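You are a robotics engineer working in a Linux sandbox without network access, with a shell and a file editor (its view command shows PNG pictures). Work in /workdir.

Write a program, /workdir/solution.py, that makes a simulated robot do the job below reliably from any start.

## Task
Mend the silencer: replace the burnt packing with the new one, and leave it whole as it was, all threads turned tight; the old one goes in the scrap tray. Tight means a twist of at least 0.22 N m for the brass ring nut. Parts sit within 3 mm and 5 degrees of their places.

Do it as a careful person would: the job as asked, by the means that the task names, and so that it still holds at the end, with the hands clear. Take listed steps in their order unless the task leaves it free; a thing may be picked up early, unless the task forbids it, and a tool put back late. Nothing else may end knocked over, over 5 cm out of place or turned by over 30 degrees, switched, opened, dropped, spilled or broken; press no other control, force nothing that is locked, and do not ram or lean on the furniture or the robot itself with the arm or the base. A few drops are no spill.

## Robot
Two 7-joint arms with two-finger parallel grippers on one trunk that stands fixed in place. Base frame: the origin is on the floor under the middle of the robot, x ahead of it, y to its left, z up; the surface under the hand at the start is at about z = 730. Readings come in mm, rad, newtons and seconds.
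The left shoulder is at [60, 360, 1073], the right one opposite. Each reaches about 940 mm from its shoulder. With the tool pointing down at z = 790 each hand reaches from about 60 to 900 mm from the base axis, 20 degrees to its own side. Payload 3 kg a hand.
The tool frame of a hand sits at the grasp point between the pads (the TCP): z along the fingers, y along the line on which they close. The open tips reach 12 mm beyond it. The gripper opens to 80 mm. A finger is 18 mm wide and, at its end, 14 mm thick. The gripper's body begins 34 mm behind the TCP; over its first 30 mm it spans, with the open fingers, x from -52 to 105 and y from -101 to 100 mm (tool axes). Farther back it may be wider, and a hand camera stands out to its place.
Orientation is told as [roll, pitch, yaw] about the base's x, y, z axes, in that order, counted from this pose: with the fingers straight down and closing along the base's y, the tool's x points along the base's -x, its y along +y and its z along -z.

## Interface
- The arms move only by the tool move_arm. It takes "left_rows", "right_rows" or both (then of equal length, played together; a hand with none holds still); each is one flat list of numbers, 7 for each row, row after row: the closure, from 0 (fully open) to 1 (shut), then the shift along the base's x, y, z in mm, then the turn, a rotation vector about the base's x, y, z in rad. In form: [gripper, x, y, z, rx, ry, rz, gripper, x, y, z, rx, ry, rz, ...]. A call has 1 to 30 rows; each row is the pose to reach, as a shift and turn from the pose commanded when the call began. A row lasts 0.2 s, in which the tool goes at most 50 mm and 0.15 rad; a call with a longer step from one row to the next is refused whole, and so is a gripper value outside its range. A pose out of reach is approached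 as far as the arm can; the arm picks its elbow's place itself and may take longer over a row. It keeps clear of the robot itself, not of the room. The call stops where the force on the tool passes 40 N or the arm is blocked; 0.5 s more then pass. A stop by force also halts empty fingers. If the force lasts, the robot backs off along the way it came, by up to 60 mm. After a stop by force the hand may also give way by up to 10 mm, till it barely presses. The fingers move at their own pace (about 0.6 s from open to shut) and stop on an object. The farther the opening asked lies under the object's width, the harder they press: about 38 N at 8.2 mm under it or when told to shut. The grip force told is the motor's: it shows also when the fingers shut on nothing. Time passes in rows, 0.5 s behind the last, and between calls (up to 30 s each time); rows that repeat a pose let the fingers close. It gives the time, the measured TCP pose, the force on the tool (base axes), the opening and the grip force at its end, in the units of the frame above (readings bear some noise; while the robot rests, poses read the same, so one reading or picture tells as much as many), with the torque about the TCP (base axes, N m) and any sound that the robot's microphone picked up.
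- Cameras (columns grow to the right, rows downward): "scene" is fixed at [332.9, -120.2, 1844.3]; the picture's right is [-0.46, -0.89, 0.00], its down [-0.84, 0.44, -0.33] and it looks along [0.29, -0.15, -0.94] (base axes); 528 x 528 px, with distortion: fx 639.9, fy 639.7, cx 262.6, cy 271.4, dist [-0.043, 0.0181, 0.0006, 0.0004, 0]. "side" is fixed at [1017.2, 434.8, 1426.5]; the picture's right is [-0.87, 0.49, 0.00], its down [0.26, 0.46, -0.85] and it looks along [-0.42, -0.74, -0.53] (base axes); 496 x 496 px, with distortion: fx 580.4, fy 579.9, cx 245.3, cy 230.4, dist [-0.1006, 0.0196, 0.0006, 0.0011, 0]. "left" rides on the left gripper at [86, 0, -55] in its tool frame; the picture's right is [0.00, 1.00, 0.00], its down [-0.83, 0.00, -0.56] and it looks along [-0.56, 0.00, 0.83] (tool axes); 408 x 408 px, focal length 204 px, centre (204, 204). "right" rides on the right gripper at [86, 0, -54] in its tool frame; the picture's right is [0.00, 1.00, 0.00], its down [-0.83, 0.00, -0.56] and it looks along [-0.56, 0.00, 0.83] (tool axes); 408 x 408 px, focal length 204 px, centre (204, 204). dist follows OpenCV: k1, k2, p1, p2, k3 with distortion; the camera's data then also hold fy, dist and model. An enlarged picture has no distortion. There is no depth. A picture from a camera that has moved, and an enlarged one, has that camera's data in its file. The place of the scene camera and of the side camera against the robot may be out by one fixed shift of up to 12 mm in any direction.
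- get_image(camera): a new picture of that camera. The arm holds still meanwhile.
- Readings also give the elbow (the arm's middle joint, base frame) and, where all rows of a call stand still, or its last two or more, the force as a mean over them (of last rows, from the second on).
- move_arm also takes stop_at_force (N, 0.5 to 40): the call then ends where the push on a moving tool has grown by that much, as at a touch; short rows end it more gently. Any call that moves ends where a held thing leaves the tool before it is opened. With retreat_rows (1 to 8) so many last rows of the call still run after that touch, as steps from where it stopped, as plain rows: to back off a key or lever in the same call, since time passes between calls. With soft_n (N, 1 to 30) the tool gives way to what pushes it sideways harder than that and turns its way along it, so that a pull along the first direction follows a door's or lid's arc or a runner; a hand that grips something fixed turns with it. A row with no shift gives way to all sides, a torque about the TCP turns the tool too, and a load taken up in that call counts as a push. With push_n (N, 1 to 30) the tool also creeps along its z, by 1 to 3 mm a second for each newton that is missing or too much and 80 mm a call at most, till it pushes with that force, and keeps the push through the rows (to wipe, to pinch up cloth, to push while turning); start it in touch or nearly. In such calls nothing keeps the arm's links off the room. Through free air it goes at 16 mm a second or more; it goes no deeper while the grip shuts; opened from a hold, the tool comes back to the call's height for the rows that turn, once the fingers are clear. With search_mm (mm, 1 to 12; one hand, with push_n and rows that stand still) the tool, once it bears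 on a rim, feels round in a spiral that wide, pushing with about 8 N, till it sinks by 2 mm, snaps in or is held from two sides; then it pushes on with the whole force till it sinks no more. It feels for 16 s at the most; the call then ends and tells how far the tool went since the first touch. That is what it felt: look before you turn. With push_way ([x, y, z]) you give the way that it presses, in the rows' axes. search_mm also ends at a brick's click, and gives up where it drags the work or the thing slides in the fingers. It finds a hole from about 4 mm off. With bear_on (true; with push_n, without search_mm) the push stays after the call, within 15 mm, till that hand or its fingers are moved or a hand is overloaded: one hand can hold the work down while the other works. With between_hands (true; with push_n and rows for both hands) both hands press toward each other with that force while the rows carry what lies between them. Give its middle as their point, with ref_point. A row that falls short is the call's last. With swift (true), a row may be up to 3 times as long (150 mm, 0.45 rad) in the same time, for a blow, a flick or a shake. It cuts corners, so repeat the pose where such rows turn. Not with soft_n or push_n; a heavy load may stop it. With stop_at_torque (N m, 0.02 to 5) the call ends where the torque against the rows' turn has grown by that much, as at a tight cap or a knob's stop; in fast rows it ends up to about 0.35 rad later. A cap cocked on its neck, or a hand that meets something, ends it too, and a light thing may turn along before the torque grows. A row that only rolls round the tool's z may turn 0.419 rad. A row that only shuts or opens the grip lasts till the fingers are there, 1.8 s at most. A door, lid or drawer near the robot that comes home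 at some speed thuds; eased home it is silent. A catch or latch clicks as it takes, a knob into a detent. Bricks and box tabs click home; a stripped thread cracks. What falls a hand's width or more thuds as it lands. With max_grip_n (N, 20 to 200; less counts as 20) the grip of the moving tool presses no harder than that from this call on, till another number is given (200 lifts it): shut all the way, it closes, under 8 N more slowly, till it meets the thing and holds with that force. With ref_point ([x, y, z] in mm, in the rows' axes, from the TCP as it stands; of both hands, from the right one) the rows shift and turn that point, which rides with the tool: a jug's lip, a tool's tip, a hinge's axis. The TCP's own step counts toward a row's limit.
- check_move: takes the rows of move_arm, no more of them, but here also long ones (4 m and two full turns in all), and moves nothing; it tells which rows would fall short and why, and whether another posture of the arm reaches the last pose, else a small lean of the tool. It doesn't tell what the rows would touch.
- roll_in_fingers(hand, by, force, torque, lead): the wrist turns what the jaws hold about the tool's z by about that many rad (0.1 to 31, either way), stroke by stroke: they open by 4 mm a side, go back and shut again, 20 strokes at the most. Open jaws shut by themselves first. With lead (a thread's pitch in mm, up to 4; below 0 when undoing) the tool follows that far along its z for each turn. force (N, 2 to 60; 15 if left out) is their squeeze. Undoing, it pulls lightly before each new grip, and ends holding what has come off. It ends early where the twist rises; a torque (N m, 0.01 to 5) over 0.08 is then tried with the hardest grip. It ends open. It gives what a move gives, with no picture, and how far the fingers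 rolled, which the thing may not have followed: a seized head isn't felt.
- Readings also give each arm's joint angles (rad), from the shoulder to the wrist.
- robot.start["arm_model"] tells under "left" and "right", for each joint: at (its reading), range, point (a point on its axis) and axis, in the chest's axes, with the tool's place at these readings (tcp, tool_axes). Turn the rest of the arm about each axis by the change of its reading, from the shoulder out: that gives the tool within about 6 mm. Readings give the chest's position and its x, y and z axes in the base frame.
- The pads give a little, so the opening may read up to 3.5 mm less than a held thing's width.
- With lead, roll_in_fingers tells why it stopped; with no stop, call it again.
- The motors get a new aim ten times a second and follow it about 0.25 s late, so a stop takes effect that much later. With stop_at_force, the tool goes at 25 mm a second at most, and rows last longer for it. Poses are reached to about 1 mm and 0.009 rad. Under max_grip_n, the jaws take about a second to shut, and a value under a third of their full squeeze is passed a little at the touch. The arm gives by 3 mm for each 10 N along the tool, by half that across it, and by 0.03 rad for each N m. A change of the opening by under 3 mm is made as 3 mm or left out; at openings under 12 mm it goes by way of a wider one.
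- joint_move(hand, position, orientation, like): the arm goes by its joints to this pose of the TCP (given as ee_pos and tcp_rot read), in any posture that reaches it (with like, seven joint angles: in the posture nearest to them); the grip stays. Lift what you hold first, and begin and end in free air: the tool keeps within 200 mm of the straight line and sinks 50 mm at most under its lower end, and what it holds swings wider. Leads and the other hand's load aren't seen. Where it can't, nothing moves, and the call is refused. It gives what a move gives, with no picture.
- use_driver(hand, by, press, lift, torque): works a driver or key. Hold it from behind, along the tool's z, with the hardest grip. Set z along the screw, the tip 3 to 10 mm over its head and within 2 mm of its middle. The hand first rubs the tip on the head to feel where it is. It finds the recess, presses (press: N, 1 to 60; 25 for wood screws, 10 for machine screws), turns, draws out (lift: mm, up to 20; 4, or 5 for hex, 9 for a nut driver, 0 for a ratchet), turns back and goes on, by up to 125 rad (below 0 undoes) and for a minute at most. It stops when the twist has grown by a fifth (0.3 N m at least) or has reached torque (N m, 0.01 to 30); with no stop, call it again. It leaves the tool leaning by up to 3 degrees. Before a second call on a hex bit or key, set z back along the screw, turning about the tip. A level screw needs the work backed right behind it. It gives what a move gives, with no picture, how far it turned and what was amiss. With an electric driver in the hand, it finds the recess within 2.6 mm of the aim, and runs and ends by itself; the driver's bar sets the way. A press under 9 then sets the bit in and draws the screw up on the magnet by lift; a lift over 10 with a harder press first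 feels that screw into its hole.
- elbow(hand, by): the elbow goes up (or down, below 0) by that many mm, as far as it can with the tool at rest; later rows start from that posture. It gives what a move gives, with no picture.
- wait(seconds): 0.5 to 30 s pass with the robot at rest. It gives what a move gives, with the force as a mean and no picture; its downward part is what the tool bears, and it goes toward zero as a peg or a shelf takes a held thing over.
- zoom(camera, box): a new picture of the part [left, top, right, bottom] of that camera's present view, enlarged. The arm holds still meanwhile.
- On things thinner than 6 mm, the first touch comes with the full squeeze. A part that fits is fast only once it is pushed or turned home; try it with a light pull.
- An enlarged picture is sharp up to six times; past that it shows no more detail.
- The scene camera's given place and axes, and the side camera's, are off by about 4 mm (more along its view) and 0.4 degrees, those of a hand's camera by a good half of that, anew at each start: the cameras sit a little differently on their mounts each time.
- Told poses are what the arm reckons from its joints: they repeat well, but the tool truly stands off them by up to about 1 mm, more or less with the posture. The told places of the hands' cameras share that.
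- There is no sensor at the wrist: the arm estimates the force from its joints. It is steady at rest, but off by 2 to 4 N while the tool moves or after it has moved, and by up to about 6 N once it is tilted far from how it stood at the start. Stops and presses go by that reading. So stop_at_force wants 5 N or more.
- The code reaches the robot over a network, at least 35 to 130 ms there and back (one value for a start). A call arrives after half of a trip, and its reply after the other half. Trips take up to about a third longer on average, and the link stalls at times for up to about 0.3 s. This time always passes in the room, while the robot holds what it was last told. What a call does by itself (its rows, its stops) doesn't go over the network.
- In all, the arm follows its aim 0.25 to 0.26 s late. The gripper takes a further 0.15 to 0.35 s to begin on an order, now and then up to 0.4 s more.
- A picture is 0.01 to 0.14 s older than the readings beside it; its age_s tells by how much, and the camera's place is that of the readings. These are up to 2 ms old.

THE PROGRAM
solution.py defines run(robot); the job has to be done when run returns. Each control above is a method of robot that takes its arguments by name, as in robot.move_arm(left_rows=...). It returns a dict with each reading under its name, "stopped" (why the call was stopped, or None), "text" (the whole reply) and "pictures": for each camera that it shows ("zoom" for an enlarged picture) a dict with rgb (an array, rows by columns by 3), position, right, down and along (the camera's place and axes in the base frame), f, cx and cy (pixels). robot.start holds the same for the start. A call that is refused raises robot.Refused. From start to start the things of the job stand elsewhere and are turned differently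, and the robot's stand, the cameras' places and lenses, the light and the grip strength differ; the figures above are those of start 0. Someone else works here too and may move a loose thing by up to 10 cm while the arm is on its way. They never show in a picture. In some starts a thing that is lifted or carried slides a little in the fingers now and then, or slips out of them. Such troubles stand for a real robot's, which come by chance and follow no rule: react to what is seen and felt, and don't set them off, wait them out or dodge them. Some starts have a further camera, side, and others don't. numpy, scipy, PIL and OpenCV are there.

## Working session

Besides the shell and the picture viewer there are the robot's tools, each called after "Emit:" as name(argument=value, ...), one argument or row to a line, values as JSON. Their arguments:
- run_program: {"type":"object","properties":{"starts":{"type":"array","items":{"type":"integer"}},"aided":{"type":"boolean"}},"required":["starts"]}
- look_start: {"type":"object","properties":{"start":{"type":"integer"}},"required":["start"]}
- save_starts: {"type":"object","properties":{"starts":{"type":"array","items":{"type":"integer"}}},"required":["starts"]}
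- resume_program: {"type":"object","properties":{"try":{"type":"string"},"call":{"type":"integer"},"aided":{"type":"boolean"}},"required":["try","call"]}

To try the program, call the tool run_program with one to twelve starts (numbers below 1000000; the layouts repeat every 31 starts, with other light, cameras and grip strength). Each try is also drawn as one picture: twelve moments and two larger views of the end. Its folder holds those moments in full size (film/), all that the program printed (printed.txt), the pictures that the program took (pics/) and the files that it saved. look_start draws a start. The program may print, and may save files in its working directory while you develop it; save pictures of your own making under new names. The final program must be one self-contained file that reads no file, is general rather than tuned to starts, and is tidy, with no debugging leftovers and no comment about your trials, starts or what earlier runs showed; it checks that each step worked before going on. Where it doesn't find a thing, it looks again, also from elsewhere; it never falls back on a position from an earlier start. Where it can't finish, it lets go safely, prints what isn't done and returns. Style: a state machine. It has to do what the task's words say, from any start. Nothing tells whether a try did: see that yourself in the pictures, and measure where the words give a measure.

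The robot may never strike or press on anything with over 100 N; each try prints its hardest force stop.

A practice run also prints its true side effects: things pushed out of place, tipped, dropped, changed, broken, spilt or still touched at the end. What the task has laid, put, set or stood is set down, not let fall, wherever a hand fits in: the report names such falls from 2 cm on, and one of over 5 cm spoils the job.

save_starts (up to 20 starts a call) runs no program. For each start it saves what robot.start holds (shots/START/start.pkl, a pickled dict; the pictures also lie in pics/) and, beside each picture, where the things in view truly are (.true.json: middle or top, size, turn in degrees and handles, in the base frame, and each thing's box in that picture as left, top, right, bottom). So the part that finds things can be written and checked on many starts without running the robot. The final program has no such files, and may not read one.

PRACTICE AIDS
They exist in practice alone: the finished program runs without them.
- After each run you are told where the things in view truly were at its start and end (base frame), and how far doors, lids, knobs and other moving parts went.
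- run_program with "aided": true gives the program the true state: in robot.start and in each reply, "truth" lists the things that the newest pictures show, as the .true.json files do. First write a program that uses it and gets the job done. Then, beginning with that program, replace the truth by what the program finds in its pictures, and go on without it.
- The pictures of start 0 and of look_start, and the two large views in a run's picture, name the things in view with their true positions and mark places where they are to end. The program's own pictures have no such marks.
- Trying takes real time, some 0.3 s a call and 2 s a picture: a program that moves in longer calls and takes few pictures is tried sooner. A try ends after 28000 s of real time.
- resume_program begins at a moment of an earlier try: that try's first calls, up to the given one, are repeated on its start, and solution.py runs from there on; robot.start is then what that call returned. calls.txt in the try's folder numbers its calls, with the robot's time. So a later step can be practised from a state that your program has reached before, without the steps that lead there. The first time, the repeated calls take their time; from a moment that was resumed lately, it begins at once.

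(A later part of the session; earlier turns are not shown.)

```bash
cd /workdir; grep -h "move_arm\|roll_in\|elbow" runs/0*/log.txt | grep -o "\(stop_at_force\|push_n\)\?[^]]*\].*stopped.*" | sed -e 's/.*stopped in row [0-9]* ([a-z]* hand)//; s/.*stopped://; s/; the commanded.*//; s/[0-9.]\+/N/g' | cut -c1-110 | sort | uniq -c | sort -rn; grep "blocked" runs/0*/log.txt | grep -v 024_ | grep move_arm | cut -c1-260
```

```text
    143 : TOUCH
     33 : the arm was blocked
     30 : the arm was blocked (forearm on something outside)
      9 : the held thing left the tool
      3 : the force on the tool passed its limit at N N (the readings are from after the stop) (hand on the other arm)
      3 : the force on the tool passed its limit at N N (the readings are from after the stop)
      2 : the force on the tool changed by as much as was asked
      2 : the arm was blocked (hand on something outside)
      1 N Ns    elbow N {'hand': 'right', 'by': N} [N, -N, N] [-N, -N, N] F [-N, N, N] w N qN N el [N, -N, N] stopped 
      1 N Ns    elbow N {'hand': 'right', 'by': N} [N, -N, N] [-N, -N, N] F [-N, -N, N] w N qN N el [N, -N, N] stopped
runs/014_start0/log.txt:61 244s    move_arm 7 {'stop_at_force': 25.0} [760.0, -256.5, 928.4] [0.004, 0.007, -1.985] F [-0.6, -1.2, -1.0] w 34.5 stopped in row 2 (right hand): the arm was blocked; the commanded pose is now the measured one []
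runs/014_start0/log.txt:63 247s    move_arm 7 {'stop_at_force': 25.0} [760.0, -256.5, 928.4] [0.004, 0.005, -1.985] F [1.1, -1.6, -1.3] w 34.5 stopped in row 2 (right hand): the arm was blocked; the commanded pose is now the measured one []
runs/014_start0/log.txt:65 250s    move_arm 7 {'stop_at_force': 25.0} [760.0, -256.5, 928.4] [0.004, 0.003, -1.985] F [3.8, -6.7, 0.6] w 34.5 stopped in row 2 (right hand): the arm was blocked; the commanded pose is now the measured one []
runs/014_start0/log.txt:67 253s    move_arm 7 {'stop_at_force': 25.0} [760.0, -256.4, 928.5] [0.003, 0.0, -1.984] F [1.7, -8.9, -1.4] w 34.5 stopped in row 3 (right hand): the arm was blocked; the commanded pose is now the measured one []
runs/014_start0/log.txt:96 291s    move_arm 20 {} [752.2, -253.3, 982.5] [0.012, -0.007, -2.056] F [1.8, -0.1, -0.1] w 79.8 stopped in row 2 (right hand): the arm was blocked (forearm on something outside); the commanded pose is now t []
runs/021_start18/log.txt:503 976s    move_arm 15 {} [806.4, -598.1, 891.7] [0.004, 0.003, -0.307] F [-1.7, -1.9, 0.0] w 80.0 q7 0.016 el [354.0, -460.0, 1174.0] stopped in row 15 (right hand): the arm was blocked (forearm on something outside); the commanded p
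runs/021_start18/log.txt:506 980s    move_arm 8 {} [807.1, -599.6, 898.4] [0.004, 0.002, -0.307] F [-1.1, -2.1, -0.3] w 80.0 q7 0.016 el [354.0, -460.0, 1175.0] stopped in row 3 (right hand): the arm was blocked; the commanded pose is now the measured one 
runs/021_start18/log.txt:586 1091s    move_arm 20 {} [818.4, -596.8, 892.1] [0.0, 0.002, -0.298] F [-2.1, -0.7, -0.6] w 80.0 q7 0.014 el [362.0, -459.0, 1150.0] stopped in row 20 (right hand): the arm was blocked (forearm on something outside); the commanded p
runs/021_start18/log.txt:589 1095s    move_arm 8 {} [818.3, -597.0, 895.0] [-0.002, 0.0, -0.298] F [-2.2, -1.0, -0.6] w 80.0 q7 0.014 el [361.0, -459.0, 1152.0] stopped in row 2 (right hand): the arm was blocked; the commanded pose is now the measured one 
runs/021_start18/log.txt:668 1200s    move_arm 20 {} [817.8, -597.0, 891.2] [0.0, 0.005, -0.297] F [-0.6, 0.7, -1.5] w 80.0 q7 0.01 el [362.0, -459.0, 1148.0] stopped in row 20 (right hand): the arm was blocked (forearm on something outside); the commanded pos
runs/021_start18/log.txt:800 1374s    move_arm 15 {} [803.4, -598.5, 891.9] [0.005, 0.003, -0.314] F [-1.4, -0.7, -1.4] w 80.0 q7 0.021 el [352.0, -461.0, 1179.0] stopped in row 15 (right hand): the arm was blocked (forearm on something outside); the commanded
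runs/021_start18/log.txt:803 1378s    move_arm 8 {} [802.9, -599.5, 895.4] [0.005, 0.003, -0.316] F [-1.9, -1.2, -2.4] w 80.0 q7 0.023 el [352.0, -460.0, 1180.0] stopped in row 2 (right hand): the arm was blocked (forearm on something outside); the commanded p
runs/021_start18/log.txt:926 1549s    move_arm 15 {} [801.6, -599.9, 891.8] [0.002, 0.009, -0.311] F [-2.1, -0.8, -0.1] w 80.0 q7 0.017 el [352.0, -460.0, 1179.0] stopped in row 15 (right hand): the arm was blocked (forearm on something outside); the commanded
runs/021_start18/log.txt:929 1553s    move_arm 8 {} [801.3, -601.1, 895.9] [-0.002, 0.007, -0.312] F [-1.4, -0.5, -1.0] w 80.0 q7 0.019 el [351.0, -460.0, 1181.0] stopped in row 2 (right hand): the arm was blocked; the commanded pose is now the measured one 
runs/021_start18/log.txt:1032 1678s    move_arm 14 {} [811.4, -599.2, 857.7] [0.004, 0.002, -0.311] F [-1.5, -1.0, 0.5] w 80.0 q7 0.009 el [362.0, -459.0, 1150.0] stopped in row 2 (right hand): the arm was blocked; the commanded pose is now the measured one 
runs/021_start20/log.txt:262 658s    move_arm 8 {} [509.7, -640.2, 994.1] [-0.002, 0.007, -0.551] F [0.4, 0.1, -0.5] w 80.1 q7 -0.033 el [146.0, -403.0, 1385.0] stopped in row 2 (right hand): the arm was blocked; the commanded pose is now the measured one 
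runs/021_start20/log.txt:265 662s    move_arm 8 {} [509.8, -639.0, 1003.5] [-0.004, 0.005, -0.552] F [-0.2, 1.2, 0.1] w 80.1 q7 -0.019 el [141.0, -403.0, 1387.0] stopped in row 3 (right hand): the arm was blocked; the commanded pose is now the measured one 
runs/021_start20/log.txt:268 666s    move_arm 8 {} [509.3, -638.0, 1005.8] [-0.004, 0.007, -0.551] F [0.2, 1.3, 0.0] w 80.1 q7 -0.014 el [138.0, -403.0, 1387.0] stopped in row 2 (right hand): the arm was blocked; the commanded pose is now the measured one 
runs/021_start20/log.txt:271 670s    move_arm 8 {} [509.7, -637.5, 1010.2] [-0.002, 0.007, -0.551] F [-0.2, 0.3, -0.4] w 80.1 q7 -0.009 el [136.0, -403.0, 1388.0] stopped in row 3 (right hand): the arm was blocked; the commanded pose is now the measured one 
runs/021_start20/log.txt:274 674s    move_arm 8 {} [509.8, -637.2, 1012.6] [-0.002, 0.007, -0.551] F [-0.5, 1.2, -1.3] w 80.1 q7 -0.007 el [135.0, -403.0, 1388.0] stopped in row 2 (right hand): the arm was blocked; the commanded pose is now the measured one 
runs/021_start20/log.txt:277 678s    move_arm 8 {} [509.8, -635.7, 1025.5] [-0.002, 0.007, -0.551] F [-0.8, 0.6, 0.1] w 80.1 q7 0.009 el [128.0, -403.0, 1389.0] stopped in row 3 (right hand): the arm was blocked (hand on something outside); the commanded pose 
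runs/021_start20/log.txt:280 682s    move_arm 8 {} [509.9, -635.7, 1029.1] [-0.002, 0.007, -0.553] F [-0.4, -0.1, -1.0] w 80.1 q7 0.01 el [127.0, -403.0, 1390.0] stopped in row 2 (right hand): the arm was blocked; the commanded pose is now the measured one 
runs/021_start20/log.txt:283 687s    move_arm 8 {} [510.1, -634.9, 1048.1] [-0.007, 0.007, -0.55] F [0.6, 0.5, -0.7] w 80.1 q7 0.026 el [118.0, -403.0, 1391.0] stopped in row 4 (right hand): the arm was blocked; the commanded pose is now the measured one 
runs/021_start20/log.txt:286 691s    move_arm 8 {} [511.0, -633.8, 1069.8] [-0.005, 0.005, -0.55] F [-0.1, 0.4, -0.6] w 80.1 q7 0.04 el [110.0, -403.0, 1393.0] stopped in row 5 (right hand): the arm was blocked; the commanded pose is now the measured one 
runs/021_start20/log.txt:289 695s    move_arm 8 {} [510.6, -633.1, 1074.1] [-0.005, 0.007, -0.55] F [-1.5, -0.2, -0.7] w 80.1 q7 0.044 el [109.0, -403.0, 1393.0] stopped in row 2 (right hand): the arm was blocked (hand on something outside); the commanded pose
runs/021_start20/log.txt:292 699s    move_arm 8 {} [510.8, -632.7, 1084.3] [-0.007, 0.007, -0.55] F [-1.0, 0.0, -0.6] w 80.1 q7 0.049 el [105.0, -403.0, 1394.0] stopped in row 3 (right hand): the arm was blocked; the commanded pose is now the measured one 
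runs/021_start20/log.txt:295 703s    move_arm 8 {} [510.8, -632.6, 1087.0] [-0.005, 0.007, -0.55] F [0.1, 1.2, -0.9] w 80.1 q7 0.049 el [105.0, -403.0, 1394.0] stopped in row 2 (right hand): the arm was blocked; the commanded pose is now the measured one 
runs/021_start20/log.txt:298 707s    move_arm 8 {} [510.8, -631.8, 1101.1] [-0.007, 0.007, -0.55] F [-1.0, 1.2, -0.3] w 80.1 q7 0.056 el [100.0, -403.0, 1394.0] stopped in row 4 (right hand): the arm was blocked; the commanded pose is now the measured one 
runs/021_start20/log.txt:301 711s    move_arm 8 {} [511.0, -632.0, 1103.2] [-0.005, 0.005, -0.551] F [-1.4, -0.4, -0.7] w 80.1 q7 0.056 el [100.0, -403.0, 1394.0] stopped in row 2 (right hand): the arm was blocked; the commanded pose is now the measured one 
runs/021_start20/log.txt:304 715s    move_arm 8 {} [511.1, -630.9, 1122.8] [-0.005, 0.007, -0.551] F [-0.7, 0.7, -0.9] w 80.1 q7 0.063 el [96.0, -403.0, 1395.0] stopped in row 4 (right hand): the arm was blocked; the commanded pose is now the measured one 
runs/021_start20/log.txt:307 720s    move_arm 8 {} [511.2, -630.8, 1133.6] [-0.005, 0.007, -0.55] F [-0.6, 0.0, -0.3] w 80.1 q7 0.065 el [94.0, -402.0, 1395.0] stopped in row 3 (right hand): the arm was blocked; the commanded pose is now the measured one 
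runs/021_start20/log.txt:310 724s    move_arm 8 {} [511.1, -630.6, 1154.3] [-0.005, 0.007, -0.55] F [0.6, 0.6, -1.0] w 80.1 q7 0.068 el [91.0, -402.0, 1395.0] stopped in row 4 (right hand): the arm was blocked; the commanded pose is now the measured one 
runs/021_start20/log.txt:313 728s    move_arm 8 {} [511.3, -630.4, 1166.7] [-0.005, 0.007, -0.55] F [0.0, -0.3, 0.0] w 80.1 q7 0.07 el [90.0, -402.0, 1395.0] stopped in row 3 (right hand): the arm was blocked; the commanded pose is now the measured one 
runs/021_start20/log.txt:316 732s    move_arm 8 {} [511.3, -630.1, 1181.9] [-0.005, 0.007, -0.55] F [0.5, 0.7, -1.1] w 80.1 q7 0.07 el [90.0, -402.0, 1396.0] stopped in row 4 (right hand): the arm was blocked; the commanded pose is now the measured one 
runs/021_start20/log.txt:354 786s    move_arm 8 {} [519.6, -659.0, 1006.8] [-0.016, -0.005, -0.579] F [0.1, 0.9, -0.3] w 80.1 q7 -0.033 el [157.0, -403.0, 1382.0] stopped in row 3 (right hand): the arm was blocked; the commanded pose is now the measured one 
runs/021_start20/log.txt:357 790s    move_arm 8 {} [520.9, -658.7, 1019.0] [-0.012, -0.003, -0.579] F [0.4, 1.1, -0.6] w 80.1 q7 -0.026 el [152.0, -403.0, 1383.0] stopped in row 3 (right hand): the arm was blocked; the commanded pose is now the measured one 
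runs/021_start20/log.txt:360 794s    move_arm 8 {} [520.9, -657.3, 1033.8] [-0.012, -0.003, -0.578] F [0.9, -0.1, -1.1] w 80.1 q7 -0.01 el [145.0, -403.0, 1385.0] stopped in row 4 (right hand): the arm was blocked; the commanded pose is now the measured one 
runs/021_start20/log.txt:363 798s    move_arm 8 {} [521.9, -657.2, 1044.5] [-0.011, -0.004, -0.579] F [0.0, 0.0, -1.1] w 80.1 q7 -0.003 el [141.0, -404.0, 1386.0] stopped in row 3 (right hand): the arm was blocked; the commanded pose is now the measured one 
runs/021_start20/log.txt:366 802s    move_arm 8 {} [521.7, -657.0, 1047.1] [-0.012, -0.004, -0.578] F [-0.2, 0.7, 0.1] w 80.1 q7 0.0 el [140.0, -404.0, 1387.0] stopped in row 2 (right hand): the arm was blocked; the commanded pose is now the measured one 
runs/021_start20/log.txt:368 804s    move_arm 8 {} [521.9, -656.9, 1050.1] [-0.012, -0.003, -0.579] F [-0.2, 0.8, -0.4] w 80.1 q7 0.002 el [139.0, -404.0, 1387.0] stopped in row 2 (right hand): the arm was blocked; the commanded pose is now the measured one 
runs/022_start21/log.txt:181 505s    move_arm 18 {} [759.6, -251.4, 978.3] [0.633, -1.248, 0.799] F [-2.0, 0.5, 5.2] w 78.8 q7 -1.953 el [313.0, -472.0, 1246.0] stopped in row 15 (right hand): the arm was blocked (forearm on something outside); the commanded p
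runs/022_start21/log.txt:182 507s    move_arm 21 {} [757.9, -247.6, 981.5] [0.63, -1.269, 0.815] F [-1.3, 0.3, 6.4] w 78.8 q7 -1.97 el [314.0, -472.0, 1245.0] stopped in row 2 (right hand): the arm was blocked (forearm on something outside); the commanded pose
```

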